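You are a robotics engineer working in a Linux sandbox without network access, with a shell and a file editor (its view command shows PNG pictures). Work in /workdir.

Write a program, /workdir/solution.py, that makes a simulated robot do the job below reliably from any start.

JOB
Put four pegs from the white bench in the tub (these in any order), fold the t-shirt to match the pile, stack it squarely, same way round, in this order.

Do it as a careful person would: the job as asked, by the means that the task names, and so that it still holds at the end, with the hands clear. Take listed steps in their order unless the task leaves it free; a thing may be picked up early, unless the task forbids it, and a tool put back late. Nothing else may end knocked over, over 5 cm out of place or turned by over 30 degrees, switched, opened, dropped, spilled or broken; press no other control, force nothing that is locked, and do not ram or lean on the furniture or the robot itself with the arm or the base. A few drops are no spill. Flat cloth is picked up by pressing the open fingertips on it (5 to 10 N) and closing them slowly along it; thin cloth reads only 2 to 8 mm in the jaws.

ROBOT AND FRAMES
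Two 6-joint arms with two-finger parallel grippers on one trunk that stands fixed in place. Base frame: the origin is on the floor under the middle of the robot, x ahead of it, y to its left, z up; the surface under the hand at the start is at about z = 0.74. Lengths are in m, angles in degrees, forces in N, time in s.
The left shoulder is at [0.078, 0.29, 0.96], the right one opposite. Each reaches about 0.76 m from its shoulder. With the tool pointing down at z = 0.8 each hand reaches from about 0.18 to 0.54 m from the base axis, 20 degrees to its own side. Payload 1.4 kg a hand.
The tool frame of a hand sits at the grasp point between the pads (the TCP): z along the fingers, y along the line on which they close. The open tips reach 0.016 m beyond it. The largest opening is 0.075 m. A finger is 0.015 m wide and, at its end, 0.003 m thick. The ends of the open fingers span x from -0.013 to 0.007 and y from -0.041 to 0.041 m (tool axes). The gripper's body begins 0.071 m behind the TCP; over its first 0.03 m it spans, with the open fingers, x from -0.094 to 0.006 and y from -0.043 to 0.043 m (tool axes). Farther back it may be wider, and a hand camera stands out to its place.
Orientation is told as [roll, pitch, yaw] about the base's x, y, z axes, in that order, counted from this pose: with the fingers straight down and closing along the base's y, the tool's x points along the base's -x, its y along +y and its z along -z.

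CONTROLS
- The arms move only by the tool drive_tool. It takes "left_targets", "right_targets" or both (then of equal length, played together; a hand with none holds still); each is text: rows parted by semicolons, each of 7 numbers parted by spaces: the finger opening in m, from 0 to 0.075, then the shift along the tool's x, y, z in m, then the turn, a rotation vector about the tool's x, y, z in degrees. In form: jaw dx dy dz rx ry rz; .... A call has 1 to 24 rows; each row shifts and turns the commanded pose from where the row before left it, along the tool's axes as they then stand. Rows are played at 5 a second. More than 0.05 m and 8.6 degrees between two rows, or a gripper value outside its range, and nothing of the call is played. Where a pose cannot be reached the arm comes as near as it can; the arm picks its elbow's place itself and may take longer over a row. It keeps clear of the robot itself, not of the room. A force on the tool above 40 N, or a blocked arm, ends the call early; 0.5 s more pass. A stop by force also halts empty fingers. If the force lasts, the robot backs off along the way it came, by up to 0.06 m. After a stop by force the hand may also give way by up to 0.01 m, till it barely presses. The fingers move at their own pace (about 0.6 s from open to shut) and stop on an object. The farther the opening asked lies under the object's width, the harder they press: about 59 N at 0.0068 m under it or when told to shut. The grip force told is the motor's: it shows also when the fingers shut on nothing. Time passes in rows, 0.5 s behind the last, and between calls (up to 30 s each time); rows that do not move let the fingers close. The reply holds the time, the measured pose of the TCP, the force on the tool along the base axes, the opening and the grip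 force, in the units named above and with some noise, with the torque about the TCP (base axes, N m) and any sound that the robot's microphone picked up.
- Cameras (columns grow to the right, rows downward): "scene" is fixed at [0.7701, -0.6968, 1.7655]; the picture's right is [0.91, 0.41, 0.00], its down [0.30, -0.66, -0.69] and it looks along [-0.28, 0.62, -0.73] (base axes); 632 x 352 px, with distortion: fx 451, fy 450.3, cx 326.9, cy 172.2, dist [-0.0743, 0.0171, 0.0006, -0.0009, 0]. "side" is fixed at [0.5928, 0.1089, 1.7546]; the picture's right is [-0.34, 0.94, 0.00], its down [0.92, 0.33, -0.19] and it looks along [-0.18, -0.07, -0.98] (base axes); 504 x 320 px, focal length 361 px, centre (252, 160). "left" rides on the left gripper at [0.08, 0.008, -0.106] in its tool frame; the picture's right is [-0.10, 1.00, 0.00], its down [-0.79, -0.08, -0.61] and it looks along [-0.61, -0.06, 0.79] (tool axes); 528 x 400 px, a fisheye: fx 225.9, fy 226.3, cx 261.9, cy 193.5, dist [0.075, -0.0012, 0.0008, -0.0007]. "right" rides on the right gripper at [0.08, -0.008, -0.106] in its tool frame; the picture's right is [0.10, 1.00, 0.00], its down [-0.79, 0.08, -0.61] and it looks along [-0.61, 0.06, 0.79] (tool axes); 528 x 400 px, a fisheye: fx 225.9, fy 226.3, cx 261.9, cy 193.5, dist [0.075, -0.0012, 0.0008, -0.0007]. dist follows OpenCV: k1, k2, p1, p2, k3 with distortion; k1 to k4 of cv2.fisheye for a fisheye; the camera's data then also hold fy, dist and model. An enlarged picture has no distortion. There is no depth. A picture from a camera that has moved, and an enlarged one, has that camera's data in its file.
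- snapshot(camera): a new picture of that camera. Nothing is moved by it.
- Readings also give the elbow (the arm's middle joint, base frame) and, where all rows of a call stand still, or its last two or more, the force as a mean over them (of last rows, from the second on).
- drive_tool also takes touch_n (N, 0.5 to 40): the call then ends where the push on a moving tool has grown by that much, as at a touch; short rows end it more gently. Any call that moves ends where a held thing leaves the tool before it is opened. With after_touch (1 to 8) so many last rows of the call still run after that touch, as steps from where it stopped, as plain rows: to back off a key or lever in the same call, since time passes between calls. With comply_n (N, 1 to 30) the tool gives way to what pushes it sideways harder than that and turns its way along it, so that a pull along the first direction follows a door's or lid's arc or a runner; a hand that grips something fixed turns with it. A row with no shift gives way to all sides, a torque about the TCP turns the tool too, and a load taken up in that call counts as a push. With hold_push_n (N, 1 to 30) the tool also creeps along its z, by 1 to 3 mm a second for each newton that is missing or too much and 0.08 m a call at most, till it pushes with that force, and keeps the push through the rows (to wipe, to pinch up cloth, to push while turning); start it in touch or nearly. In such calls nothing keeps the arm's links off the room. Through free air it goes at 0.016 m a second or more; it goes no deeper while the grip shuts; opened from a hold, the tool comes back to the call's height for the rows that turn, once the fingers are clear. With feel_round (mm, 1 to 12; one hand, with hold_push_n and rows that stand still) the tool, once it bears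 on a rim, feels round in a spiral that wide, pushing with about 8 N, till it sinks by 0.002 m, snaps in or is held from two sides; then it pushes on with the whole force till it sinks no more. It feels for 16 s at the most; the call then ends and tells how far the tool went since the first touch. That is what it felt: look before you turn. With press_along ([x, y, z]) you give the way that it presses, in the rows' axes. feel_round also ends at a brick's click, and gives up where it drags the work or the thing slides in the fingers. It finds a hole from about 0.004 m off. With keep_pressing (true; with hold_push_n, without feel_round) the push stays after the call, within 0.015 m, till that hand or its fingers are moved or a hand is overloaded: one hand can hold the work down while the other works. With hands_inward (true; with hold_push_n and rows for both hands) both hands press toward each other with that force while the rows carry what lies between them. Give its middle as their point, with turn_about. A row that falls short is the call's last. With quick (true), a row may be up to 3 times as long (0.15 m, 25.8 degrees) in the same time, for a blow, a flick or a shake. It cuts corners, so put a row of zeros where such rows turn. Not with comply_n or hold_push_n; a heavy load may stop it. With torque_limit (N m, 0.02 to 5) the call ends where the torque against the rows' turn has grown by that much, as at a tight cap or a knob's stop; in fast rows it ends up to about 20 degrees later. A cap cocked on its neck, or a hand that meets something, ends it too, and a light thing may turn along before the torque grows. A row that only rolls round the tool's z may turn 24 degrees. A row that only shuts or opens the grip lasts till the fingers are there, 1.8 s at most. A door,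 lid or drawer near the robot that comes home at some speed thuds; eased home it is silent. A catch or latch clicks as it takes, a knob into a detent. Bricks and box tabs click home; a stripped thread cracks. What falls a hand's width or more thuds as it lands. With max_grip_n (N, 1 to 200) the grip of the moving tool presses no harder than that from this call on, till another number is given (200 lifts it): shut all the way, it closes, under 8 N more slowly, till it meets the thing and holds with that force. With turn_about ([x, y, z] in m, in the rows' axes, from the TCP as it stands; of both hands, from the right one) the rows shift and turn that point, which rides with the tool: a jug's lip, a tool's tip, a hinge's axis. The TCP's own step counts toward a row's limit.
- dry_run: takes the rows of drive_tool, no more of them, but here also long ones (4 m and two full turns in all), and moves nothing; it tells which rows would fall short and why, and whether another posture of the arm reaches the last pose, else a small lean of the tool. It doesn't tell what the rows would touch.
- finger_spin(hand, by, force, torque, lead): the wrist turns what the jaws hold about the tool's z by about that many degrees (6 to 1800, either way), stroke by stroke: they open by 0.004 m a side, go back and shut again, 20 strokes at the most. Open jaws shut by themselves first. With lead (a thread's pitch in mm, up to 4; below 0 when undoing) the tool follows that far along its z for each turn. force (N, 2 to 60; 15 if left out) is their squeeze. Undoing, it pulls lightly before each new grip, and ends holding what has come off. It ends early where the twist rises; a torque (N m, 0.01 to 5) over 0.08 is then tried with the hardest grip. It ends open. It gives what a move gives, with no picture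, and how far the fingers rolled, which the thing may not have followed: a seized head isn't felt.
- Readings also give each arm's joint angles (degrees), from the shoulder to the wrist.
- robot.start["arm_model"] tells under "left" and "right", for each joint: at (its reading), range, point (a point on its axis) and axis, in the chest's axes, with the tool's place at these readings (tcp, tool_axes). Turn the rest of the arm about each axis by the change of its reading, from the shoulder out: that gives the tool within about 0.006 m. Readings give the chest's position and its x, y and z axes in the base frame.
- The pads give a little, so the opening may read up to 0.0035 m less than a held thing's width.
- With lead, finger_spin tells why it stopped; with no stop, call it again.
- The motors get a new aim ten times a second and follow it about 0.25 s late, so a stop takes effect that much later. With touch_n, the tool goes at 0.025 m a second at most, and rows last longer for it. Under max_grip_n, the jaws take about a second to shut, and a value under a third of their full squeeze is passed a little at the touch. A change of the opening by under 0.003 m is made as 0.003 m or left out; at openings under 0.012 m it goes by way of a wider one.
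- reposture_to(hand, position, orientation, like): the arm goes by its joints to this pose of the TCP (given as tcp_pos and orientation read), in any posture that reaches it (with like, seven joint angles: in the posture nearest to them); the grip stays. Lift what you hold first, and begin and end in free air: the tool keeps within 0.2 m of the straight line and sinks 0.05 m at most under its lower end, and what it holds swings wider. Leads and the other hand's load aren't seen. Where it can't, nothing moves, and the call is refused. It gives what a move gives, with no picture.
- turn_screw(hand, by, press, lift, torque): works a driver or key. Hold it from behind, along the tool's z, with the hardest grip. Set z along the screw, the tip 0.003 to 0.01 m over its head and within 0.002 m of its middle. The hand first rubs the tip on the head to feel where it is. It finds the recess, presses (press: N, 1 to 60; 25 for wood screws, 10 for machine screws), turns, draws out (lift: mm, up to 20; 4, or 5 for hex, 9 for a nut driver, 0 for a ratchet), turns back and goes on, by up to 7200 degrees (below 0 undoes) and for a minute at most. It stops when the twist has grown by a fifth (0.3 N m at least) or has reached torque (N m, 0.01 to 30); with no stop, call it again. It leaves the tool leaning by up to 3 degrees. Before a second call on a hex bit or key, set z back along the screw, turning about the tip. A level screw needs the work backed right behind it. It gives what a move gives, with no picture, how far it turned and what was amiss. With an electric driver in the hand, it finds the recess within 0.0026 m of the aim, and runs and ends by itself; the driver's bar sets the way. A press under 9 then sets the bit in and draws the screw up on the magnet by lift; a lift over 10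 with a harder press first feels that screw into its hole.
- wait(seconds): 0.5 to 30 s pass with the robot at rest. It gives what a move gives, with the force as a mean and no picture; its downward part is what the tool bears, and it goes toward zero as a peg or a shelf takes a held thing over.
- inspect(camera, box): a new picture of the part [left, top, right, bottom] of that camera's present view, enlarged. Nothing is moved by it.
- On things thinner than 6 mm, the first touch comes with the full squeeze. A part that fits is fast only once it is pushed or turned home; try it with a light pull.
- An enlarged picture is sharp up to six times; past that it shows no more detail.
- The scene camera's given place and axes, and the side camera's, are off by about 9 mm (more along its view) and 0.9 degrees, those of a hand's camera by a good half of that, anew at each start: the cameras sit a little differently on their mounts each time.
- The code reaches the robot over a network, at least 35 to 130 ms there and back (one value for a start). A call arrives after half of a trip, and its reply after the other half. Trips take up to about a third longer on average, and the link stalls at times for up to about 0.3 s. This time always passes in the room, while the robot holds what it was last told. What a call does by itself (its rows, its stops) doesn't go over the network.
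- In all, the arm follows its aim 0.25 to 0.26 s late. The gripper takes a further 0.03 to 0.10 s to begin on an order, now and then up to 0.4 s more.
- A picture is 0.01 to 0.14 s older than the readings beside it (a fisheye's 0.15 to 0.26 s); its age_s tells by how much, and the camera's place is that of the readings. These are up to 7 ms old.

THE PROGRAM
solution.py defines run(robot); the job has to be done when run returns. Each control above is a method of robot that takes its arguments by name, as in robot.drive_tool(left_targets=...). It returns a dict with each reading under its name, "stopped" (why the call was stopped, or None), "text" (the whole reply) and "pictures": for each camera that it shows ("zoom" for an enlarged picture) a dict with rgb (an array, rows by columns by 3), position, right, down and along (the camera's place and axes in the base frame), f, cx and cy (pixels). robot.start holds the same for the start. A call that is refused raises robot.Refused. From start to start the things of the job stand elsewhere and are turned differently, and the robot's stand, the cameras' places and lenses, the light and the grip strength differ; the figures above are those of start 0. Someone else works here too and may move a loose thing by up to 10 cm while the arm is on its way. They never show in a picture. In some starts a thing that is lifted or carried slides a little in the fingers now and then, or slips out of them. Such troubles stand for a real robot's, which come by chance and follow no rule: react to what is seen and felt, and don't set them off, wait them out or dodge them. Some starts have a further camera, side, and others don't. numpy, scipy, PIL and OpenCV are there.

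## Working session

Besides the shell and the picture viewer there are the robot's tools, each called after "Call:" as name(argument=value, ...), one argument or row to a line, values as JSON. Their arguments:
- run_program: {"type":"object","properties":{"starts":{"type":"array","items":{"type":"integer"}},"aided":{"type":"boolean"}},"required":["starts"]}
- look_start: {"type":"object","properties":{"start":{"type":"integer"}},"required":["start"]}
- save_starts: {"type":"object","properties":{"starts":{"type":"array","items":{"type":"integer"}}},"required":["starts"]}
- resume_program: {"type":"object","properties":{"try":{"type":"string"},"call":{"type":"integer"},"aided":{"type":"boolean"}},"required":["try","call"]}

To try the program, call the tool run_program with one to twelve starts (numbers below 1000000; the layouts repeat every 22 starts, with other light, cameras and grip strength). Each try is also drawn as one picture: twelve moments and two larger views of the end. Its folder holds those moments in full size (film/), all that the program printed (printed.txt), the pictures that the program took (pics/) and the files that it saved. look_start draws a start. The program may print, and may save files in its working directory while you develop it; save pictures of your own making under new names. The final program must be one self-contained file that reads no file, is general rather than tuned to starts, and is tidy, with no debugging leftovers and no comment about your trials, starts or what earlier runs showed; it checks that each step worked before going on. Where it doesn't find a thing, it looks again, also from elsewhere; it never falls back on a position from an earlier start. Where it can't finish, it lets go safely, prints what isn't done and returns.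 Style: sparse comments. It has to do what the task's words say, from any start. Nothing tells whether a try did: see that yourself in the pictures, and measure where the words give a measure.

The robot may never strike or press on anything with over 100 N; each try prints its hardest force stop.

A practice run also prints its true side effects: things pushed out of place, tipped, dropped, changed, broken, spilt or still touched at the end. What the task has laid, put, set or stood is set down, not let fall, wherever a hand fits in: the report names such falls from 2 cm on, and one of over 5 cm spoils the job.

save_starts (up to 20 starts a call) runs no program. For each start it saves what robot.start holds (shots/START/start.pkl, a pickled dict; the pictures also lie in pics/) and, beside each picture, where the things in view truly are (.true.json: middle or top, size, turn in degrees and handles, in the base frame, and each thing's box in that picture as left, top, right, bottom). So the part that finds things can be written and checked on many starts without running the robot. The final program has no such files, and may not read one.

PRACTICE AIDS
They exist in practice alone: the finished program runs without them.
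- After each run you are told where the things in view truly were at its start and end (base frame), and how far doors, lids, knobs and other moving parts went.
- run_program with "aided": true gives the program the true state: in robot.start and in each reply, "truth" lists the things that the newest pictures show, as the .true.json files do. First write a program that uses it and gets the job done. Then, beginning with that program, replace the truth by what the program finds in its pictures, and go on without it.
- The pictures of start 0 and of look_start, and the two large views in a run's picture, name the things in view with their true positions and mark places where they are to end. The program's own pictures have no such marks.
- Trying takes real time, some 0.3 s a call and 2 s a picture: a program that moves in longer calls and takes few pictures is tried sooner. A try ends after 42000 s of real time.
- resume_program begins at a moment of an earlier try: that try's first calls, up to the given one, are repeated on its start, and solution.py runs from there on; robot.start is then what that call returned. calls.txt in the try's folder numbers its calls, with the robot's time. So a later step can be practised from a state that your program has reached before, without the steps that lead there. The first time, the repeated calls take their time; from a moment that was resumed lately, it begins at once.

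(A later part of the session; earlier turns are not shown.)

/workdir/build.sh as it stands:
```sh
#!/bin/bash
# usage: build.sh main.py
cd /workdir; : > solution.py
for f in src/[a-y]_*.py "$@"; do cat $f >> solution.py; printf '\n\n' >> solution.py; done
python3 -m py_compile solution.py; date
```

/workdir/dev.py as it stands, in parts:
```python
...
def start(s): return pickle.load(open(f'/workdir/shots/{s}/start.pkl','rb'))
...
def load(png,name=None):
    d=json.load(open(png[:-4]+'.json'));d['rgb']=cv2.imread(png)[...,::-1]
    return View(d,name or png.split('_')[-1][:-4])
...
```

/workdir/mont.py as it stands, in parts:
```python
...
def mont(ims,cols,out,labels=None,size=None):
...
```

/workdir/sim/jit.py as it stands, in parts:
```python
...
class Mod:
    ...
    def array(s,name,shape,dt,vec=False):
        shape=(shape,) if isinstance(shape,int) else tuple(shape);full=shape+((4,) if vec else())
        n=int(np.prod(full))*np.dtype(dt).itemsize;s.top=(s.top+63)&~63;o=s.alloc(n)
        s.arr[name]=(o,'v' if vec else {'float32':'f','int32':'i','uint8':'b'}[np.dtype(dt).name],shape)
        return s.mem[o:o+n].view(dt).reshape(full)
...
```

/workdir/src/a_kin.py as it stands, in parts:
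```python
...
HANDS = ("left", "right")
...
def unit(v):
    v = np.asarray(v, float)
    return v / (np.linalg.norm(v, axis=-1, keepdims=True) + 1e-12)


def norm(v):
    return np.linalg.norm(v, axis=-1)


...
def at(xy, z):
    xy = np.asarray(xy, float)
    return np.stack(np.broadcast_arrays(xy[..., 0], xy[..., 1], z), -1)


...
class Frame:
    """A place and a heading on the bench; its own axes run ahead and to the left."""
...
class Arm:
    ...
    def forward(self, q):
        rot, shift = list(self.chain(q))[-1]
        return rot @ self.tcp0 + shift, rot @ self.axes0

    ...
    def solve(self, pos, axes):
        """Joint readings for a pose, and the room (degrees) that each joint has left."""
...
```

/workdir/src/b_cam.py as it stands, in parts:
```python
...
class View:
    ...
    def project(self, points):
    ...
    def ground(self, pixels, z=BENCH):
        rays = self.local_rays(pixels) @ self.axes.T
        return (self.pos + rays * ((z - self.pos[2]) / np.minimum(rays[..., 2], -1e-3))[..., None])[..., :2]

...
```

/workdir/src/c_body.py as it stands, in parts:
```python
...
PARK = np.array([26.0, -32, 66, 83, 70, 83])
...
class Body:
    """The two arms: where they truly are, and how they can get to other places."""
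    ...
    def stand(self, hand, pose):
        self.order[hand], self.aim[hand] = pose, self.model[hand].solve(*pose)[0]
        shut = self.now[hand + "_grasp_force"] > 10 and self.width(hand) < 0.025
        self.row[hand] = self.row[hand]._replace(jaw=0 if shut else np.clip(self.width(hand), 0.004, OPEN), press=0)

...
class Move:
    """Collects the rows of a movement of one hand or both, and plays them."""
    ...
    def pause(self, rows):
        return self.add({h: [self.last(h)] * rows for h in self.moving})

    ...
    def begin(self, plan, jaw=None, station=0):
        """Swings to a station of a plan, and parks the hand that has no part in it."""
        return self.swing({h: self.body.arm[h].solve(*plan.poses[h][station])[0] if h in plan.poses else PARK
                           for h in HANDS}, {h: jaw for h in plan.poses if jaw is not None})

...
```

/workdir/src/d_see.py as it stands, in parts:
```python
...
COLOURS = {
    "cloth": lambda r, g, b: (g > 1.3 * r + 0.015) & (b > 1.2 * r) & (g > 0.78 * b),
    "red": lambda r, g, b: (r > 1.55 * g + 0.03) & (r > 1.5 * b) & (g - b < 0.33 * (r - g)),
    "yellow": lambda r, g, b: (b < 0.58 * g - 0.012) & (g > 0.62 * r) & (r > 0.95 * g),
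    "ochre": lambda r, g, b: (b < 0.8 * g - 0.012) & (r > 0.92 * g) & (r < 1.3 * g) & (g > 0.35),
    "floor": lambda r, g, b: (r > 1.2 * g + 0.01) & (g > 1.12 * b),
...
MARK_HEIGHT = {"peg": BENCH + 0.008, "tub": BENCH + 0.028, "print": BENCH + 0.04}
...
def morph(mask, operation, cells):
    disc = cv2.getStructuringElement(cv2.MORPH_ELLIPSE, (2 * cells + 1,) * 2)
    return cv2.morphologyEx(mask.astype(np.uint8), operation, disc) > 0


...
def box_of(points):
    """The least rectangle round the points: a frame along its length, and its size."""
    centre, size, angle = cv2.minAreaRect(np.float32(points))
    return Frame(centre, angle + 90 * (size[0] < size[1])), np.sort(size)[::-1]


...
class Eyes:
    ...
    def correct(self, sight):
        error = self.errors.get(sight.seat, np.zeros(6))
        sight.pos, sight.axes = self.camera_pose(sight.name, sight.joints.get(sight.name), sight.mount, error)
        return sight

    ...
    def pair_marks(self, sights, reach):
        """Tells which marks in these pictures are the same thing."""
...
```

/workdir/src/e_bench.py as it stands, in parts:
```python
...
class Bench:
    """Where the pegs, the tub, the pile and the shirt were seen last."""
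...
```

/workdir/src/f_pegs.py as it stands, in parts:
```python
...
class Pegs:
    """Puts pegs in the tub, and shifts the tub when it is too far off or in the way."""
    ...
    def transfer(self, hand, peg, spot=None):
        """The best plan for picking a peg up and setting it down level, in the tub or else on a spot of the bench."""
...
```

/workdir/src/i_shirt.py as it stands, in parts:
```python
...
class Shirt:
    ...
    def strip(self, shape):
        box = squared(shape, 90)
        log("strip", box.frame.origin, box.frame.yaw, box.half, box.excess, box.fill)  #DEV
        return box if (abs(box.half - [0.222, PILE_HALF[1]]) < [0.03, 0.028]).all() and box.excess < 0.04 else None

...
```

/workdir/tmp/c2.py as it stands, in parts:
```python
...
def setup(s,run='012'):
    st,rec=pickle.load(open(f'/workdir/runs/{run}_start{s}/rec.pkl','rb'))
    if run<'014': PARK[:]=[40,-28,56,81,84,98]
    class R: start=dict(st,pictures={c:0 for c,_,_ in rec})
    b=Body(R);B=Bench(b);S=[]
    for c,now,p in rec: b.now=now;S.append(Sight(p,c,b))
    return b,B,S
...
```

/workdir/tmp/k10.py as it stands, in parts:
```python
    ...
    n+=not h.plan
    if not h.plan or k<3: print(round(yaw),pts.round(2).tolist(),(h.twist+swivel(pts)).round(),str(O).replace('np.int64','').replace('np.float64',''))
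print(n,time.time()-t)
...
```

```bash
cd /workdir; cat exp/devlib.py exp/e8.py exp/e10.py mkres.py tmp/ed.py
```

```text
import time, traceback, pickle
np.set_printoptions(precision=3,suppress=True,linewidth=200)
_T0=time.time(); _S={'t':0,'n':0,'truth':None,'lines':[]}
def _f(x):
    if isinstance(x,(float,np.floating)): return round(float(x),4)
    if isinstance(x,(list,tuple)): return [_f(y) for y in x]
    return x
def log(*a):
    with open('log.txt','a') as f: print('[%d %.0fs %.0f]'%(_S['n'],_S['t'],time.time()-_T0),*map(_f,a),file=f)
class Spy:
    def __init__(s,r):
        s.r=r; s.start=dict(r.start); s.Refused=r.Refused; _S['truth']=r.start.get('truth'); _S['robot']=s
        _S['model']=s.start.get('arm_model')
    def __getattr__(s,k):
        def f(**kw):
            _S['n']+=1
            o=getattr(s.r,k)(**kw)
            _S['t']=o.get('time_s',_S['t'])
            if 'truth' in o and any(t['name']=='teal t-shirt' for t in o['truth']): _S['truth']=o['truth']
            for l in o['text'].split('\n'):
                if k in('drive_tool','wait','reposture_to') and not l.startswith(('left_','right_','chest','time_s')) and l and 'allow a turn' not in l and 'stops so far' not in l: log('  >',l[:400])
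            return o
        return f
_REC=[]
def keep(name,now):
    if len(_REC)<20 and 'BOT' not in globals():
        _REC.append((name,{k:v for k,v in now.items() if k not in('pictures','truth')},now['pictures'][name]))
        if len(_REC)==20: pickle.dump((dict(_REC[0][1],arm_model=_S['model']),_REC),open('rec.pkl','wb'))
def shirt():
    t=[t for t in _S['truth'] or [] if t['name']=='teal t-shirt']; return t[0] if t else None
def _dump(label,sights,**more):
    V=[dict({k:v for k,v in s.__dict__.items() if k not in('masks','colour')},clear=np.packbits(s.masks['clear']>0)) for s in sights]
    with open('steps.pkl','ab') as f: pickle.dump(dict(label=label,n=_S['n'],t=_S['t'],sights=V,lines=_S['lines'],truth=shirt(),**more),f)
    _S['lines']=[]
def draw(points,label=None,bench=None):
    _S['lines'].append(np.array(points))
    if label:
        _dump(label,bench.sights,pile=bench.pile and(bench.pile.origin,bench.pile.yaw),outline=None if bench.shirt is None else bench.grid.outline(bench.shirt).points)
        t=shirt()
        if t: log('truth',{k:v for k,v in t.items() if k not in('name','centre','corners','box')})
def held(tag):
    if 'BOT' in globals(): log(tag,[BOT.held(h) for h in HANDS])
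    if tag!='pinch': _dump(tag,[_S['eyes'].look(c) for c in (['scene'] if tag=='hang' else ['scene','right','left','side'])])
def run(robot):
    robot=Spy(robot); b=Body(robot); B=Bench(b); P=Pegs(B); S=Shirt(B); K=Stack(B); _S['eyes']=B.eyes
    V.update(variant(robot)); log('variant',V)
    if 'BOT' in globals() and not BOT.pegs: B.survey();B.find_edge()
    else: B.get_bearings()
    pickle.dump((_S['model'],B.eyes.errors,[b.arm[h].bias for h in HANDS],B.edge.origin,B.edge.yaw,B.pile.origin,B.pile.yaw),open('state.pkl','wb'))
    for k in range(9):
        try:
            if B.find_pegs(): P.store_one()
            elif P.tub_in_the_way(): P.mind_heap();P.set_tub_aside()
            else: break
        except Failure as e:
            log('FAIL',e); b.let_go()
        B.survey()
    tows=0
    for k in range(V.get('steps',STEPS)):
        if time.time()-_T0>LIMIT-1500*(S.stage=='loose') or not B.tub or P.tub_in_the_way() or B.pile_covered or tows>4: break
        V['lax']=k>=11 or time.time()-_T0>4200
        try:
            if S.stage=='packet':
                tows+=1;S.packet();shape=Shape(B.grid,B.shirt);K.load(squared(shape,50 if K.turned else 90))
            else: S.work()
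        except Failure as e:
            log('FAIL',e); b.let_go()
        except Exception:
            log('FAIL',traceback.format_exc()); b.let_go(); break
        B.survey()
    if B.pile_covered:
        for d in ([0,0],[-.08,.1],[.03,-.1]):
            with contextlib.suppress(Failure): B.sights.append(B.look_closer('right',B.pile.world(d)))
    draw(B.pile.world(corners_of(PILE_HALF)),'end',B);b.park()
    if B.pile_covered and not P.tub_is_home():
        try: P.return_tub()
        except Failure as e: log('FAIL',e); b.let_go()
        B.survey()
    log('END',k,S.stage,B.pile_covered,BOT.score() if 'BOT' in globals() else '')
V={};STEPS=26;LIMIT=6600
def variant(robot):
    if 'BOT' in globals(): return getattr(BOT,'V',{})
    L=[1,2,4,5,9,11,12,14,15,17,20,21];s=which(robot);k=L.index(s) if s in L else 1
    return dict(pre=[0,HANDS,HANDS][k%3],inset=[.03,.04][k%2],up=[.022,.022,.045,.045][k%4],end=.015,splay=25*(k in(1,3,6,8)))
def run(robot):
    robot=Spy(robot); b=Body(robot); B=Bench(b); S=Shirt(B); K=Stack(B); _S['eyes']=B.eyes; log('variant',V)
    if 'BOT' in globals():
        X=np.load('/workdir/tmp/pk_1_.npy').astype(float);X[:,0]+=.4-(X[:,0].max()+X[:,0].min())/2;BOT.c.place(X);B.pile=Frame(BOT.pile.origin,BOT.pile.yaw);B.survey();B.find_edge()
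    else:
        errors,bias,eo,ey,po,py=STATE;B.eyes.cameras=['side','scene','left','right'];B.eyes.errors={k:np.array(v) for k,v in errors.items()};B.edge=Frame(eo,ey);B.pile=Frame(po,py)
        for h,x in zip(HANDS,bias): b.arm[h].bias=np.array(x);b.stand(h,b.model[h].forward(PARK))
        B.sights=B.eyes.overview();B.find_things()
    try:
        K.size_up(squared(Shape(B.grid,B.shirt),90).frame)
        for k in range(V.get('pulls',2)):
            try: K.pull()
            except Miss as e: log('FAIL',e); b.let_go()
            B.survey();K.locate()
    except Exception: log('FAIL',traceback.format_exc()); b.let_go()
    b.park();log('END',BOT.score() if 'BOT' in globals() else '')
# mkres.py <run dir> "<V dict>" [main]
import sys,pickle,os,numpy as np
m,e,b,eo,ey,po,py=pickle.load(open('runs/%s/state.pkl'%sys.argv[1],'rb'))
open('exp/res.py','w').write('STATE=%r\nV=%s\n'%(({(k[0],bool(k[1])):v.tolist() for k,v in e.items()},np.array(b).tolist(),eo.tolist(),ey,po.tolist(),py),sys.argv[2]))
os.system('./build.sh exp/devlib.py %s exp/res.py'%(sys.argv[3:] or['exp/e10.py'])[0])
def sub(f,a,b,n=1):
    p='/workdir/'+(f if '/' in f else 'src/'+f+'.py');s=open(p).read();assert s.count(a)>=1,(f,a[:70]);assert n!=1 or s.count(a)==1,('many',f,a[:70]);open(p,'w').write(s.replace(a,b))
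def cut(f,a,b,new):
    p='/workdir/'+(f if '/' in f else 'src/'+f+'.py');s=open(p).read();i=s.index(a);j=s.index(b,i) if b else len(s);open(p,'w').write(s[:i]+new+s[j:])
```

```bash
cd /workdir; grep -n "def gaps" -A6 src/c_body.py; for s in 21 11 5; do echo == $s; grep -E "peg|gripped|lowered|FAIL|tub" runs/020_start$s/log.txt | cut -c1-220 | head -48; done
```

```text
103:    def gaps(self, joints, jaws):
104-        """For each arm named, the room that its balls leave to the other arm and to the things around."""
105-        balls = {h: self.arm[h].balls(joints[h] if h in joints else PARK, jaws[h]) for h in HANDS}
106-        return {h: (apart(balls[h], balls[OTHER[h]]), self.room.clearance(balls[h], self.caution)) for h in joints}
107-
108-    def slack(self, hands, tips, angles, jaw):
109-        """How far these poses are from every limit; one unit is a degree or 2 mm."""
== 21
[5 3s 15] seen [['tub', array([0.77 , 0.453]), 56], ['pile', array([ 0.42, -0.4 ]), 24]] 0.6927
[5 3s 15] pegs [[array([0.262, 0.508]), 94], [array([0.558, 0.313]), -180], [array([0.48 , 0.234]), 135], [array([0.457, 0.546]), 40]]
[34 38s 135] seen [['tub', array([0.771, 0.454]), 56], ['pile', array([ 0.424, -0.4  ]), 22]] 0.7046
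[34 38s 140] seen [['tub', array([0.787, 0.438]), 56], ['pile', array([ 0.469, -0.424]), 20]] 0.897
[34 38s 140] pegs [[array([0.572, 0.298]), 0], [array([0.492, 0.217]), 135], [array([0.275, 0.496]), 90], [array([0.474, 0.53 ]), 45]]
[34 38s 140] tub plan 21.893 [0.37 0.32] 90.0 [ 0.733 -0.381 -0.563]
[36 44s 155] tub moved? 0.1389
[36 44s 155] FAIL the tub has moved
[41 46s 167] seen [['tub', array([0.787, 0.437]), 56], ['pile', array([ 0.472, -0.424]), 20]] 0.6255
[41 46s 167] pegs [[array([0.572, 0.298]), -180], [array([0.493, 0.218]), 135], [array([0.275, 0.496]), 90], [array([0.474, 0.53 ]), 45]]
[41 46s 167] tub plan 22.0907 [0.37 0.32] 90.0 [ 0.735 -0.38  -0.562]
[43 55s 190] tub gripped [0.74  0.398 0.778] 0.0026 [-0.2  0.4  0.6]
[45 60s 210] FAIL a movement was stopped (out of reach)
[53 67s 237] seen [['tub', array([0.366, 0.329]), 97], ['pile', array([ 0.465, -0.424]), 20]] 0.8802
[53 67s 237] pegs [[array([0.492, 0.217]), 135], [array([0.275, 0.498]), 90], [array([0.571, 0.293]), 8], [array([0.471, 0.532]), 39]]
[55 70s 247] peg left [0.275 0.498] 0.0971 [array([-0.011,  0.015])]
[56 74s 258] gripped [0.264 0.513 0.745] 0.0158 [-0.4 -0.9  1.2]
[58 77s 270] tub moved? 0.0
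[59 79s 278] lowered [0.374 0.306 0.762] 0.0156 [ 0.   0.5 -0.1]
[65 84s 296] seen [['tub', array([0.366, 0.33 ]), 98], ['pile', array([ 0.463, -0.42 ]), 19]] 0.8371
[65 84s 296] pegs [[array([0.493, 0.218]), 135], [array([0.571, 0.293]), 8], [array([0.471, 0.532]), 40]]
[67 87s 307] peg left [0.471 0.532] 0.5615 [array([0.008, 0.004])]
[68 91s 320] gripped [0.481 0.536 0.746] 0.0144 [ 1.9  1.4 -0.6]
[70 94s 331] tub moved? 0.0
[71 96s 339] lowered [0.364 0.352 0.757] 0.0144 [ 0.1 -0.4  1.9]
[77 100s 358] seen [['tub', array([0.366, 0.33 ]), 98], ['pile', array([ 0.467, -0.424]), 21]] 0.7134
[77 100s 358] pegs [[array([0.493, 0.218]), 135], [array([0.571, 0.294]), 9]]
[79 103s 367] peg left [0.571 0.294] 0.1641 [array([-0.032,  0.005])]
[80 108s 381] gripped [0.541 0.298 0.748] 0.017 [-0.3  0.1  1.4]
[82 110s 393] tub moved? 0.0
[83 112s 401] lowered [0.391 0.332 0.773] 0.017 [-1.6 -0.5 11.2]
[89 117s 420] seen [['tub', array([0.368, 0.333]), 97], ['pile', array([ 0.462, -0.419]), 19]] 0.779
[89 117s 420] pegs [[array([0.493, 0.218]), 135]]
[91 120s 430] peg left [0.493 0.218] 0.0024 [array([0., 0.])]
[92 124s 441] gripped [0.494 0.217 0.746] 0.0146 [-0.1 -0.2  1.8]
[94 127s 455] tub moved? 0.0
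[95 129s 461] lowered [0.37  0.332 0.769] 0.0146 [-0.1  0.4 -0.2]
[101 134s 478] seen [['tub', array([0.369, 0.333]), 97], ['pile', array([ 0.462, -0.421]), 19]] 0.801
[101 134s 478] pegs []
[101 134s 479] tub plan 2.7634 [0.48 0.38] -180.0 [ 0.011  0.001 -1.   ]
[103 137s 486] tub moved? 0.0
[104 141s 497] tub gripped [0.361 0.394 0.769] 0.0026 [-0.7  0.1  0.7]
[111 149s 529] seen [['tub', array([0.477, 0.385]), 0], ['pile', array([ 0.464, -0.421]), 19]] 0.839
[111 149s 529] pegs []
[122 176s 1387] seen [['tub', array([0.477, 0.386]), 0], ['pile', array([ 0.462, -0.419]), 20]] 0.8153
[133 198s 1980] seen [['tub', array([0.477, 0.385]), -180], ['pile', array([ 0.462, -0.428]), 19]] 0.8594
[144 216s 2351] seen [['tub', array([0.477, 0.386]), 0], ['pile', array([ 0.464, -0.422]), 20]] 0.8391
[155 239s 2891] seen [['tub', array([0.477, 0.386]), -180], ['pile', array([ 0.466, -0.42 ]), 19]] 0.8668
== 11
[5 2s 14] seen [['tub', array([0.68 , 0.223]), 113], ['pile', array([ 0.467, -0.619]), -4]] 0.7865
[5 2s 14] pegs [[array([0.232, 0.293]), -38], [array([0.369, 0.004]), 135], [array([0.551, 0.011]), 0], [array([0.367, 0.096]), 45]]
[34 39s 133] seen [['tub', array([0.68 , 0.223]), 113], ['pile', array([ 0.467, -0.617]), -4]] 0.768
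[34 39s 135] seen [['tub', array([0.677, 0.236]), 113], ['pile', array([ 0.47 , -0.605]), -2]] 0.8616
[34 39s 136] pegs [[array([0.23 , 0.305]), 153], [array([0.37 , 0.013]), 140], [array([0.366, 0.104]), 45], [array([0.55, 0.02]), 7]]
[34 39s 136] tub plan 4.0759 [0.48 0.38] -180.0 [ 0.446  0.184 -0.876]
[36 44s 150] tub moved? 0.0011
[37 49s 164] tub gripped [0.653 0.292 0.771] 0.0025 [ 2.4 -0.5  0.7]
[44 58s 199] seen [['tub', array([0.482, 0.375]), -180], ['pile', array([ 0.47 , -0.605]), 0]] 0.8579
[44 58s 199] pegs [[array([0.23 , 0.305]), 153], [array([0.369, 0.014]), 141], [array([0.366, 0.104]), 45], [array([0.551, 0.019]), 8]]
[46 61s 208] peg left [0.369 0.014] 0.2155 [array([-0.004, -0.   ])]
[47 65s 219] gripped [0.367 0.014 0.746] 0.0145 [ 0.9 -0.7  1.4]
[49 68s 232] tub moved? 0.0
[50 70s 241] lowered [0.506 0.373 0.758] 0.0145 [-1.1  0.7  2. ]
[56 75s 262] seen [['tub', array([0.482, 0.374]), 0], ['pile', array([ 0.47 , -0.605]), 0]] 0.8591
[56 75s 263] pegs [[array([0.23 , 0.305]), 153], [array([0.366, 0.104]), 45], [array([0.551, 0.019]), 7]]
[58 79s 273] peg left [0.551 0.019] 0.7856 [array([ 0.025, -0.004])]
[59 83s 284] gripped [0.576 0.016 0.745] 0.0159 [-6.5  4.7  0. ]
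[61 85s 297] tub moved? 0.0
[62 87s 305] lowered [0.507 0.374 0.776] 0.0159 [-3.9  0.2  7.9]
[68 92s 325] seen [['tub', array([0.483, 0.374]), 0], ['pile', array([ 0.47 , -0.605]), 0]] 0.8564
[68 92s 325] pegs [[array([0.232, 0.302]), 153], [array([0.363, 0.101]), 45]]
[70 96s 336] peg left [0.363 0.101] 0.2058 []
[71 100s 346] gripped [0.364 0.101 0.745] 0.0147 [-0.3 -0.3  1.2]
[73 102s 358] tub moved? 0.0
[74 104s 365] lowered [0.485 0.374 0.759] 0.0147 [-2.9  0.2  1.9]
[80 110s 387] seen [['tub', array([0.483, 0.374]), 0], ['pile', array([ 0.47 , -0.605]), 0]] 0.8568
[80 110s 387] pegs [[array([0.232, 0.302]), 153]]
[82 113s 397] peg left [0.232 0.302] 3.2629 []
[83 117s 406] gripped [0.232 0.302 0.745] 0.0138 [-0.1 -0.6  1.6]
[85 122s 419] lowered [0.45  0.119 0.749] 0.0138 [-0.1 -0.8  0.7]
[91 126s 435] seen [['tub', array([0.483, 0.374]), 0], ['pile', array([ 0.47 , -0.605]), 0]] 0.8598
[91 126s 435] pegs [[array([0.447, 0.121]), 90]]
[93 130s 444] peg left [0.447 0.121] 0.0063 [array([-0.   ,  0.005])]
[94 134s 454] gripped [0.447 0.126 0.746] 0.0143 [ 0.6 -1.1  0.7]
[96 137s 466] tub moved? 0.0
[97 139s 472] lowered [0.484 0.377 0.781] 0.0143 [ 1.  -0.2  5.9]
[103 143s 490] seen [['tub', array([0.483, 0.374]), 0], ['pile', array([ 0.47 , -0.605]), 0]] 0.8552
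[103 143s 490] pegs []
[105 151s 635] FAIL the fingers did not get hold of the cloth
[112 160s 865] seen [['tub', array([0.483, 0.374]), -180], ['pile', array([ 0.47 , -0.605]), 0]] 0.86
[124 191s 1850] seen [['tub', array([0.483, 0.374]), 0], ['pile', array([ 0.47 , -0.605]), 0]] 0.8571
[137 213s 2295] seen [['tub', array([0.483, 0.374]), 0], ['pile', array([ 0.47 , -0.605]), 0]] 0.8564
[148 232s 2783] seen [['tub', array([0.483, 0.374]), 0], ['pile', array([ 0.47 , -0.605]), 0]] 0.86
[160 262s 3293] seen [['tub', array([0.483, 0.374]), -180], ['pile', array([ 0.47 , -0.605]), 0]] 0.8586
[171 281s 3776] seen [['tub', array([0.483, 0.374]), 0], ['pile', array([ 0.47 , -0.605]), 0]] 0.8553
[184 301s 4222] seen [['tub', array([0.483, 0.374]), -180], ['pile', array([ 0.47 , -0.605]), 0]] 0.8607
[195 319s 4830] seen [['tub', array([0.483, 0.374]), -180], ['pile', array([ 0.47 , -0.605]), 0]] 0.8537
== 5
[5 2s 14] seen [['tub', array([0.359, 0.175]), 111], ['pile', array([ 0.385, -0.605]), 27]] 0.6119
[5 2s 14] pegs [[array([0.63 , 0.073]), 122], [array([0.496, 0.024]), 173], [array([ 0.713, -0.145]), 61]]
[34 38s 135] seen [['tub', array([0.359, 0.175]), 112], ['pile', array([ 0.367, -0.598]), 40]] 0.5429
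[34 38s 140] seen [['tub', array([0.355, 0.179]), 114], ['pile', array([ 0.413, -0.607]), 17]] 0.8409
[34 38s 141] pegs [[array([0.626, 0.08 ]), 121], [array([0.219, 0.293]), 169], [array([0.492, 0.026]), 173], [array([ 0.711, -0.139]), 59]]
[36 43s 156] peg left [0.219 0.293] 17.8724 []
[37 47s 165] gripped [0.218 0.293 0.744] 0.0132 [1.  0.5 0.4]
[39 52s 182] lowered [0.519 0.15  0.748] 0.0132 [-4.9  2.9  0.6]
[45 57s 203] seen [['tub', array([0.355, 0.179]), 114], ['pile', array([ 0.407, -0.607]), 17]] 0.822
[45 57s 204] pegs [[array([0.627, 0.079]), 121], [array([0.492, 0.026]), 173], [array([0.525, 0.15 ]), 74], [array([ 0.711, -0.139]), 60]]
[47 60s 213] peg left [0.525 0.15 ] 0.0033 []
[48 64s 223] gripped [0.525 0.15  0.744] 0.0139 [-0.4  0.   0.2]
[50 66s 234] tub moved? 0.0
[51 68s 242] lowered [0.383 0.162 0.779] 0.0139 [-1.3  2.1 16.5]
[57 72s 262] seen [['tub', array([0.364, 0.181]), 112], ['pile', array([ 0.407, -0.607]), 18]] 0.8197
[57 72s 262] pegs [[array([0.627, 0.079]), 121], [array([0.492, 0.026]), 173], [array([ 0.711, -0.139]), 60]]
[59 76s 273] peg left [0.627 0.079] 1.6741 [array([ 0.009, -0.002])]
[60 80s 285] gripped [0.638 0.077 0.75 ] 0.0152 [-1.5  0.4  0.4]
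[62 82s 297] tub moved? 0.0
[63 84s 304] lowered [0.356 0.202 0.756] 0.0152 [0.1 0.4 0.8]
[69 89s 327] seen [['tub', array([0.365, 0.181]), 112], ['pile', array([ 0.407, -0.607]), 18]] 0.8232
[69 89s 327] pegs [[array([0.492, 0.026]), 173], [array([ 0.711, -0.138]), 61]]
[71 92s 337] peg left [0.492 0.026] 0.1949 [array([-0.004,  0.003])]
[72 96s 350] gripped [0.488 0.029 0.746] 0.0147 [-0.6 -0.3  1.3]
[74 99s 363] tub moved? 0.0
[75 101s 372] lowered [0.365 0.181 0.761] 0.0147 [-1.1  0.3  7.1]
[81 106s 393] seen [['tub', array([0.364, 0.18 ]), 112], ['pile', array([ 0.407, -0.607]), 18]] 0.8224
[81 106s 393] pegs [[array([ 0.711, -0.139]), 60]]
[83 109s 403] peg right [ 0.711 -0.139] 8.6119 [array([ 0.004, -0.013])]
[84 113s 416] gripped [ 0.716 -0.15   0.745] 0.0158 [-1.1  0.2 -0.1]
[86 118s 435] lowered [0.47  0.061 0.748] 0.0158 [-1.  -0.3  0.4]
[92 122s 455] seen [['tub', array([0.364, 0.18 ]), 113], ['pile', array([ 0.416, -0.607]), 15]] 0.7916
[92 122s 455] pegs [[array([0.469, 0.068]), 82]]
[94 126s 465] peg left [0.469 0.068] 0.0038 []
[95 130s 477] gripped [0.469 0.068 0.745] 0.015 [ 1.1 -1.2  0.5]
[97 132s 487] tub moved? 0.0
[98 134s 492] lowered [0.364 0.181 0.77 ] 0.0147 [ 0.   0.4 -0.3]
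[104 138s 507] seen [['tub', array([0.364, 0.18 ]), 112], ['pile', array([ 0.407, -0.607]), 19]] 0.8259
[104 138s 507] pegs []
[104 138s 507] tub plan 2.2748 [0.48 0.38] -180.0 [ 0.006 -0.014 -1.   ]
[106 142s 516] tub moved? 0.0
[107 146s 530] tub gripped [0.314 0.163 0.769] 0.0026 [-0.5  0.6 -0.1]
[114 155s 567] seen [['tub', array([0.482, 0.375]), -180], ['pile', array([ 0.407, -0.607]), 19]] 0.8199
[114 155s 568] pegs []
[126 186s 1444] seen [['tub', array([0.482, 0.374]), 0], ['pile', array([ 0.414, -0.605]), 17]] 0.838
[138 210s 2087] seen [['tub', array([0.482, 0.374]), -180], ['pile', array([ 0.417, -0.607]), 15]] 0.7479
[151 231s 2551] seen [['tub', array([0.482, 0.373]), 0], ['pile', array([ 0.412, -0.605]), 17]] 0.8411
[163 252s 2855] seen [['tub', array([0.482, 0.374]), -180], ['pile', array([ 0.41 , -0.607]), 17]] 0.8422
```

```bash
cd /workdir; ls runs | tr '\n' ' '; ls runs/020_start21 runs/020_start21/pics | head -120 | tr '\n' ' '; cat dev.py; cat mont.py
```

```text
003_start0 005_start0 005_start22 005_start44 005_start66 006_start12 006_start15 006_start19 007_start0 007_start1 007_start10 007_start16 007_start19 007_start2 007_start3 007_start4 007_start5 007_start6 007_start8 007_start9 008_start100 008_start1001 008_start11 008_start12 008_start15 008_start17 008_start19 008_start2 008_start257 008_start6 008_start9999 008_start999999 009_start11 009_start14 009_start16 009_start17 010_start11 010_start14 010_start16 010_start17 011_start0 011_start1 011_start11 011_start13 011_start15 011_start18 011_start20 011_start21 011_start4 011_start5 011_start7 011_start9 012_start0 012_start13 012_start14 012_start15 012_start18 012_start20 012_start21 012_start4 012_start5 012_start9 013_start0 013_start13 013_start14 013_start15 013_start16 013_start18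 013_start20 013_start21 013_start4 013_start5 013_start6 013_start9 014_start0 014_start10 014_start11 014_start12 014_start14 014_start16 014_start17 014_start19 014_start2 014_start6 014_start7 014_start8 015_start0 015_start11 015_start14 015_start18 015_start19 015_start5 016_start1 016_start11 016_start12 016_start14 016_start15 016_start17 016_start2 016_start20 016_start21 016_start4 016_start5 016_start9 017_start1 017_start11 017_start12 017_start14 017_start15 017_start17 017_start2 017_start20 017_start21 017_start4 017_start5 017_start9 018_start14 019_start12 020_start1 020_start11 020_start12 020_start14 020_start15 020_start17 020_start2 020_start20 020_start21 020_start4 020_start5 020_start9 021_start5 022_start5 023_start5 runs/020_start21: calls.txt film film.png log.txt pics printed.txt rec.pkl solution.py state.pkl steps.pkl  runs/020_start21/pics: 000_left.json 000_left.png 000_right.json 000_right.png 000_scene.json 000_scene.png 000_side.json 000_side.png 002_side.json 002_side.png 003_scene.json 003_scene.png 004_left.json 004_left.png 005_right.json 005_right.png 007_left.json 007_left.png 010_left.json 010_left.png 012_left.json 012_left.png 015_left.json 015_left.png 017_left.json 017_left.png 020_left.json 020_left.png 022_right.json 022_right.png 025_right.json 025_right.png 027_right.json 027_right.png 029_right.json 029_right.png 032_right.json 032_right.png 034_right.json 034_right.png 037_side.json 037_side.png 038_scene.json 038_scene.png 039_left.json 039_left.png 040_right.json 040_right.png 043_left.json 043_left.png 045_side.json 045_side.png 046_scene.json 046_scene.png 047_left.json 047_left.png 048_right.json 048_right.png 060_side.json 060_side.png 061_scene.json 061_scene.png 062_left.json 062_left.png 063_right.json 063_right.png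 065_left.json 065_left.png 069_left.json 069_left.png 074_side.json 074_side.png 075_scene.json 075_scene.png 076_left.json 076_left.png 077_right.json 077_right.png 079_left.json 079_left.png 083_left.json 083_left.png 088_side.json 088_side.png 089_scene.json 089_scene.png 090_left.json 090_left.png 091_right.json 091_right.png 093_left.json 093_left.png 097_left.json 097_left.png 102_side.json 102_side.png 103_scene.json 103_scene.png 104_left.json 104_left.png 105_right.json 105_right.png 107_left.json 107_left.png 111_left.json 111_left.png 116_side.json import glob,pickle,json,sys,os
for _f in sorted(glob.glob('/workdir/src/[a-y]_*.py')): exec(compile(open(_f).read(),_f,'exec'))
from mont import mont
np.set_printoptions(precision=4,suppress=True,linewidth=170)
def start(s): return pickle.load(open(f'/workdir/shots/{s}/start.pkl','rb'))
def truth(s):
    T={}
    for f in glob.glob(f'/workdir/shots/{s}/pics/*.true.json'):
        for t in json.load(open(f))['things']:
            t.pop('box',None); T[json.dumps(t)]=t
    return list(T.values())
def load(png,name=None):
    d=json.load(open(png[:-4]+'.json'));d['rgb']=cv2.imread(png)[...,::-1]
    return View(d,name or png.split('_')[-1][:-4])
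def ortho(v,x0=-.1,x1=1.1,y0=-1,y1=.7,res=.004,z=.74):
    X,Y=np.meshgrid(np.arange(x1,x0,-res),np.arange(y1,y0,-res),indexing='ij')
    p=v.project(np.dstack([X,Y,X*0+z])).astype(np.float32)
    return cv2.remap(v.rgb,p[...,0],p[...,1],cv2.INTER_LINEAR)[...,::-1].copy()
import cv2,numpy as np
def mont(ims,cols,out,labels=None,size=None):
    if size: ims=[cv2.resize(i,size,interpolation=cv2.INTER_AREA) for i in ims]
    h=max(i.shape[0] for i in ims);w=max(i.shape[1] for i in ims)
    rows=(len(ims)+cols-1)//cols
    M=np.zeros((rows*h,cols*w,3),np.uint8)
    for k,i in enumerate(ims):
        if i.ndim==2: i=np.dstack([i]*3)
        r,c=divmod(k,cols);M[r*h:r*h+i.shape[0],c*w:c*w+i.shape[1]]=i
        if labels: cv2.putText(M,str(labels[k]),(c*w+4,r*h+18),0,.6,(255,0,255),2)
    cv2.imwrite(out,M)
```

```bash
cd /workdir; head -12 runs/020_start21/calls.txt | cut -c1-150; cat > pc.py <<'E'
# pc.py run:call ... -> v/a.png (pictures of these calls)
import sys,glob,re,cv2
from mont import mont
def pics(run):
    C=[int(l.split()[0].strip(':.')) for l in open('runs/%s/calls.txt'%run) if 'snapshot' in l]
    P=sorted([p for p in glob.glob('runs/%s/pics/*.png'%run) if '/000_' not in p],key=lambda p:int(p.split('/')[-1].split('_')[0]))
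    return dict(zip(C,P))
if __name__=='__main__':
    A=[a for a in sys.argv[1:] if ':' in a];o=dict(a.split('=') for a in sys.argv[1:] if '=' in a)
    mont([cv2.imread(pics(a.split(':')[0])[int(a.split(':')[1])]) for a in A],int(o.get('cols',3)),'v/a.png',A)
E
python3 pc.py 020_start21:79 020_start21:82 020_start11:58 020_start11:61 020_start5:47 020_start5:50 cols=2
```

```text
1 2.6 s drive_tool
2 2.6 s snapshot
3 2.7 s snapshot
4 2.8 s snapshot
5 2.8 s snapshot
6 5.8 s drive_tool
7 5.9 s snapshot
8 8.4 s drive_tool
9 8.5 s snapshot
10 11.1 s drive_tool
11 11.1 s snapshot
12 13.7 s drive_tool
```

View /workdir/v/a.png

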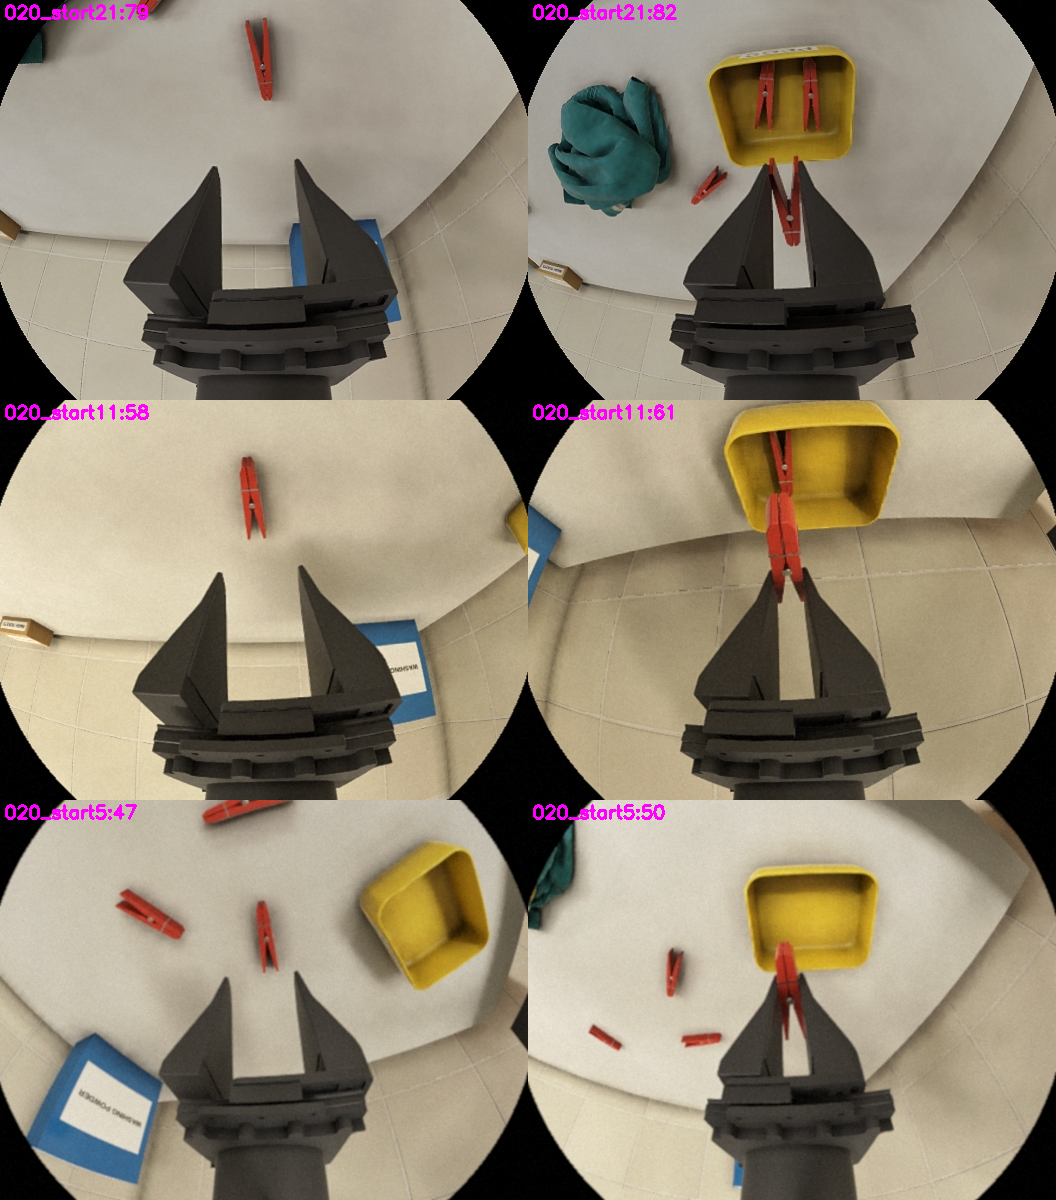

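```bash
cd /workdir; cat > tmp/p1.py <<'E'
exec(open('dev.py').read())
from pc import pics
for run,c in (('020_start21',79),('020_start11',58),('020_start5',47),('020_start21',55),('020_start21',91)):
    p=pics(run)[c];d=json.load(open(p[:-4]+'.json'));v=load(p)
    print(run,c,{k:d[k] for k in d if k not in('right','down')})
    r,g,b=np.moveaxis(v.rgb/200.,-1,0);m=COLOURS['red'](r,g,b)
    m=morph(m,cv2.MORPH_CLOSE,2).astype(np.uint8)
    for ring in cv2.findContours(m,cv2.RETR_EXTERNAL,cv2.CHAIN_APPROX_NONE)[0]:
        if len(ring)>30:
            f,s=box_of(v.ground(ring[:,0],.748));print('   ',f.origin,f.yaw,s)
    print([l.strip() for l in open('runs/%s/calls.txt'%run)][c-3:c+1])
E
python3 - < tmp/p1.py
```

```text
020_start21 79 {'position': [0.4571, 0.2933, 0.9556], 'along': [0.7223, 0.0676, -0.6882], 'f': 225.9, 'cx': 261.9, 'cy': 193.5, 'fy': 226.3, 'dist': [0.075, -0.0012, 0.0008, -0.0007], 'model': 'fisheye', 'age_s': 0.235}
    [0.5083 0.3103] 11.052098274230957 [0.0742 0.0177]
    [0.4528 0.2147] 125.05909729003906 [0.0197 0.012 ]
['77 100.2 s snapshot', '78 103.4 s drive_tool', '79 103.4 s snapshot', '80 108.1 s drive_tool']
020_start11 58 {'position': [0.4303, 0.0038, 0.9182], 'along': [0.9017, 0.0031, -0.4326], 'f': 225.9, 'cx': 261.9, 'cy': 193.5, 'fy': 226.3, 'dist': [0.075, -0.0012, 0.0008, -0.0007], 'model': 'fisheye', 'age_s': 0.213}
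    [ 0.5853 -0.0102] 4.80638313293457 [0.1055 0.0211]
['56 75.5 s snapshot', '57 78.6 s drive_tool', '58 78.7 s snapshot', '59 82.7 s drive_tool']
020_start5 47 {'position': [0.496, 0.0609, 0.959], 'along': [0.2545, 0.5829, -0.7716], 'f': 225.9, 'cx': 261.9, 'cy': 193.5, 'fy': 226.3, 'dist': [0.075, -0.0012, 0.0008, -0.0007], 'model': 'fisheye', 'age_s': 0.229}
    [0.5363 0.1547] 78.16087341308594 [0.0781 0.0167]
    [0.6381 0.0843] 121.1368350982666 [0.0786 0.0253]
    [0.5096 0.0305] 173.59800720214844 [0.0688 0.0147]
['45 57.0 s snapshot', '46 59.9 s drive_tool', '47 60.0 s snapshot', '48 63.7 s drive_tool']
020_start21 55 {'position': [0.2547, 0.3927, 0.9477], 'along': [0.0331, 0.7125, -0.7009], 'f': 225.9, 'cx': 261.9, 'cy': 193.5, 'fy': 226.3, 'dist': [0.075, -0.0012, 0.0008, -0.0007], 'model': 'fisheye', 'age_s': 0.209}
    [0.4235 0.5195] 41.935760498046875 [0.079 0.016]
    [0.2376 0.4893] 95.69647789001465 [0.0852 0.0182]
['53 67.0 s snapshot', '54 70.4 s drive_tool', '55 70.5 s snapshot', '56 74.5 s drive_tool']
020_start21 91 {'position': [0.4359, 0.2885, 0.9747], 'along': [0.3417, -0.4575, -0.8209], 'f': 225.9, 'cx': 261.9, 'cy': 193.5, 'fy': 226.3, 'dist': [0.075, -0.0012, 0.0008, -0.0007], 'model': 'fisheye', 'age_s': 0.227}
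    [0.4695 0.2351] 135.56449127197266 [0.0824 0.02  ]
['89 117.3 s snapshot', '90 120.5 s drive_tool', '91 120.6 s snapshot', '92 124.2 s drive_tool']
```

```bash
cd /workdir; cat tmp/c2.py; cat > tmp/p2.py <<'E'
exec(open('dev.py').read())
def log(*a):print(*a)
_S={}
class R:pass
for s,peg,tub,n in ((21,Frame((.571,.294),9),Frame((.366,.33),98),2),(11,Frame((.551,.019),7),Frame((.482,.374),0),1),(5,Frame((.525,.15),74),Frame((.355,.179),114),0),(21,Frame((.493,.218),135),Frame((.366,.33),98),3)):
    r=R();r.start=start(s);b=Body(r);B=Bench(b);P=Pegs(B);B.tub=tub;P.stored=n
    m,e,bias,eo,ey,po,py=pickle.load(open('runs/020_start%d/state.pkl'%s,'rb'))
    for h,x in zip(HANDS,bias): b.arm[h].bias=np.array(x);b.stand(h,b.model[h].forward(PARK))
    plan=P.transfer('left',peg);M=Move(b).begin(plan,.045).pause(3)
    print(s,bias[0],len(M.rows['left'])-1,plan.cost)
    for row in M.rows['left']: print('  ',b.arm['left'].solve(row.pos,row.axes)[0].round(0),row.pos)
E
python3 - < tmp/p2.py
```

```text
exec(open('/workdir/dev.py').read())
import time
def log(*a): pass
def keep(*a): pass
def setup(s,run='012'):
    st,rec=pickle.load(open(f'/workdir/runs/{run}_start{s}/rec.pkl','rb'))
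    if run<'014': PARK[:]=[40,-28,56,81,84,98]
    class R: start=dict(st,pictures={c:0 for c,_,_ in rec})
    b=Body(R);B=Bench(b);S=[]
    for c,now,p in rec: b.now=now;S.append(Sight(p,c,b))
    return b,B,S
def calibrated(s,run='013'):
    b,B,S=setup(s,run);f=f'/workdir/tmp/cal_{run}_{s}.pkl'
    if not os.path.exists(f):
        B.eyes.calibrate(S[16:20]+S[4:16]);pickle.dump((B.eyes.errors,[b.arm[h].bias for h in HANDS]),open(f,'wb'))
    B.eyes.errors,(b.arm['left'].bias,b.arm['right'].bias)=pickle.load(open(f,'rb'))
    for v in S: B.eyes.correct(v)
    B.sights=S[16:20];return b,B,S
21 [-0.1028  0.2421 -0.6844 -3.7644 -1.8461  2.4161] 11 0.16059563649990027
   [ 26. -32.  66.  83.  70.  83.] [0.1595 0.1375 1.3364]
   [ 24. -23.  63.  82.  72.  75.] [0.2219 0.1253 1.3185]
   [19. -8. 59. 80. 76. 63.] [0.3211 0.1203 1.2714]
   [15.  7. 55. 78. 80. 51.] [0.409  0.1331 1.2064]
   [11. 21. 52. 76. 83. 39.] [0.4804 0.1612 1.1275]
   [ 8. 35. 48. 74. 87. 28.] [0.5319 0.2008 1.0386]
   [ 4. 48. 44. 73. 90. 17.] [0.5612 0.2481 0.9436]
   [ 1. 57. 42. 72. 93. 10.] [0.5679 0.2808 0.8802]
   [ 1. 61. 41. 71. 93.  7.] [0.5678 0.2936 0.8557]
   [ 1. 61. 41. 71. 93.  7.] [0.5678 0.2936 0.8557]
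   [ 1. 61. 41. 71. 93.  7.] [0.5678 0.2936 0.8557]
   [ 1. 61. 41. 71. 93.  7.] [0.5678 0.2936 0.8557]
11 [-0.8265  0.4358  0.0673  2.7272  1.1656 -1.917 ] 10 0.7839059500937396
   [ 26. -32.  66.  83.  70.  83.] [0.1605 0.148  1.3054]
   [ 27. -21.  63.  79.  74.  78.] [0.227  0.125  1.2916]
   [28. -3. 59. 74. 80. 69.] [0.3295 0.088  1.243 ]
   [29. 14. 54. 68. 86. 61.] [0.416  0.0558 1.1673]
   [30. 30. 50. 62. 91. 52.] [0.4822 0.0321 1.0709]
   [31. 46. 46. 57. 97. 45.] [0.5256 0.0193 0.9604]
   [ 32.  57.  43.  54. 101.  40.] [0.541  0.0179 0.8842]
   [ 32.  60.  42.  53. 102.  38.] [0.5442 0.019  0.8545]
   [ 32.  60.  42.  53. 102.  38.] [0.5442 0.019  0.8545]
   [ 32.  60.  42.  53. 102.  38.] [0.5442 0.019  0.8545]
   [ 32.  60.  42.  53. 102.  38.] [0.5442 0.019  0.8545]
5 [-1.3287 -0.1431  0.2877  1.1916 -0.4705 -2.1108] 10 0.002054379917494579
   [ 26. -32.  66.  83.  70.  83.] [0.1577 0.1462 1.3119]
   [ 25. -22.  64.  82.  72.  84.] [0.2226 0.1288 1.2934]
   [22. -5. 62. 79. 76. 85.] [0.3236 0.1097 1.2396]
   [20. 11. 59. 77. 80. 86.] [0.4092 0.1037 1.1616]
   [18. 26. 57. 75. 84. 87.] [0.4737 0.1101 1.0653]
   [16. 41. 54. 73. 88. 88.] [0.5129 0.1273 0.9574]
   [15. 51. 53. 72. 90. 89.] [0.5238 0.143  0.8843]
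   [14. 55. 52. 71. 91. 89.] [0.5248 0.1498 0.856 ]
   [14. 55. 52. 71. 91. 89.] [0.5248 0.1498 0.856 ]
   [14. 55. 52. 71. 91. 89.] [0.5248 0.1498 0.856 ]
   [14. 55. 52. 71. 91. 89.] [0.5248 0.1498 0.856 ]
21 [-0.1028  0.2421 -0.6844 -3.7644 -1.8461  2.4161] 11 0.0020932051933792916
   [ 26. -32.  66.  83.  70.  83.] [0.1595 0.1375 1.3364]
   [ 25. -24.  65.  82.  72.  72.] [0.2098 0.1245 1.3112]
   [ 23. -11.  64.  81.  76.  54.] [0.2887 0.1137 1.2559]
   [21.  1. 63. 79. 79. 36.] [0.358  0.1161 1.1873]
   [19. 14. 62. 78. 82. 18.] [0.4148 0.1305 1.1091]
   [17. 27. 61. 77. 86.  0.] [0.457  0.1548 1.0246]
   [ 16.  40.  60.  75.  89. -17.] [0.4835 0.1861 0.9366]
   [ 14.  48.  59.  74.  91. -29.] [0.4918 0.2089 0.8785]
   [ 14.  52.  59.  74.  92. -34.] [0.493  0.2179 0.8561]
   [ 14.  52.  59.  74.  92. -34.] [0.493  0.2179 0.8561]
   [ 14.  52.  59.  74.  92. -34.] [0.493  0.2179 0.8561]
   [ 14.  52.  59.  74.  92. -34.] [0.493  0.2179 0.8561]
```

```bash
cd /workdir; export OPENBLAS_NUM_THREADS=1; grep -h " peg \(left\|right\)" runs/0{13,14,16,17,20}_*/log.txt | python3 -c "
import sys,re,numpy as np
n=0;e=0;L=[]
for l in sys.stdin:
    n+=1;m=re.findall(r'array\(\[([^\]]*)\]',l)
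    if not m: e+=1;continue
    L.append(min(np.hypot(*eval(x)) for x in m))
L=np.sort(L);print(n,e,len(L));print(L[-45:].round(3))"
cat > tmp/p3.py <<'E'
exec(open('tmp/c2.py').read())
for s in (21,11,5,1,2,4,9,12):
    b,B,S=setup(s,'020')
    m,e,bias,eo,ey,po,py=pickle.load(open('runs/020_start%d/state.pkl'%s,'rb'))
    B.eyes.errors=e
    for h,x in zip(HANDS,bias): b.arm[h].bias=np.array(x)
    for v in S: B.eyes.correct(v)
    things,sg=B.eyes.pair_marks(S[16:20]+S[4:16],.06)
    P={k:np.median([v.ground(v.project(v.pos+v.axes@r),MARK_HEIGHT[things[k][0]]) for v,n,r in sg if n==k],0) for k in range(len(things))}
    print(s,[round(np.median([np.degrees(norm(unit(at(P[n],MARK_HEIGHT[things[n][0]])-v.pos)-v.axes@r)) for v,n,r in sg if v is w] or [-1]),1) for w in S[4:20]])
E
python3 - < tmp/p3.py | sed 's/np.float64//g'
```

```text
290 79 211
[0.011 0.011 0.011 0.011 0.011 0.011 0.011 0.012 0.012 0.012 0.012 0.012
 0.012 0.012 0.012 0.013 0.013 0.013 0.013 0.013 0.013 0.014 0.014 0.015
 0.016 0.016 0.017 0.017 0.017 0.019 0.019 0.02  0.021 0.021 0.022 0.023
 0.025 0.025 0.028 0.032 0.04  0.041 0.042 0.043 0.043]
21 [(0.2), (0.1), (0.2), (0.2), (0.3), (0.4), (0.2), (0.2), (0.1), (0.3), (0.1), (0.3), (0.1), (0.1), (0.1), (0.1)]
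11 [(0.4), (0.2), (0.1), (0.2), (0.3), (0.2), (0.2), (0.2), (0.2), (0.4), (0.3), (0.0), (0.1), (0.2), (0.1), (0.3)]
5 [(0.2), (0.2), (0.3), (0.3), (0.2), (0.2), (0.1), (0.4), (0.2), (0.1), (0.3), (0.1), (0.1), (0.0), (0.2), (0.2)]
1 [(0.1), (0.2), (0.2), (0.3), (0.2), (0.3), (0.1), (0.1), (0.4), (0.2), (0.2), (0.1), (0.1), (0.1), (0.1), (0.1)]
2 [(0.2), (0.3), (0.2), (0.1), (0.2), (0.2), (0.3), (0.1), (0.2), (0.3), (0.3), (0.3), (0.1), (0.1), (0.2), (0.2)]
4 [(0.4), (0.2), (0.5), (0.2), (0.2), (0.4), (0.2), (0.2), (0.3), (0.3), (0.1), (0.2), (0.1), (0.2), (0.1), (0.2)]
9 [(0.3), (0.2), (0.5), (0.5), (0.2), (0.3), (0.1), (0.1), (0.3), (0.3), (0.1), (0.1), (0.1), (0.1), (0.2), (0.2)]
12 [(0.1), (0.1), (0.1), (0.1), (0.1), (0.3), (0.2), (0.2), (0.3), (0.3), (0.1), (0.2), (0.1), (0.0), (0.1), (0.2)]
```

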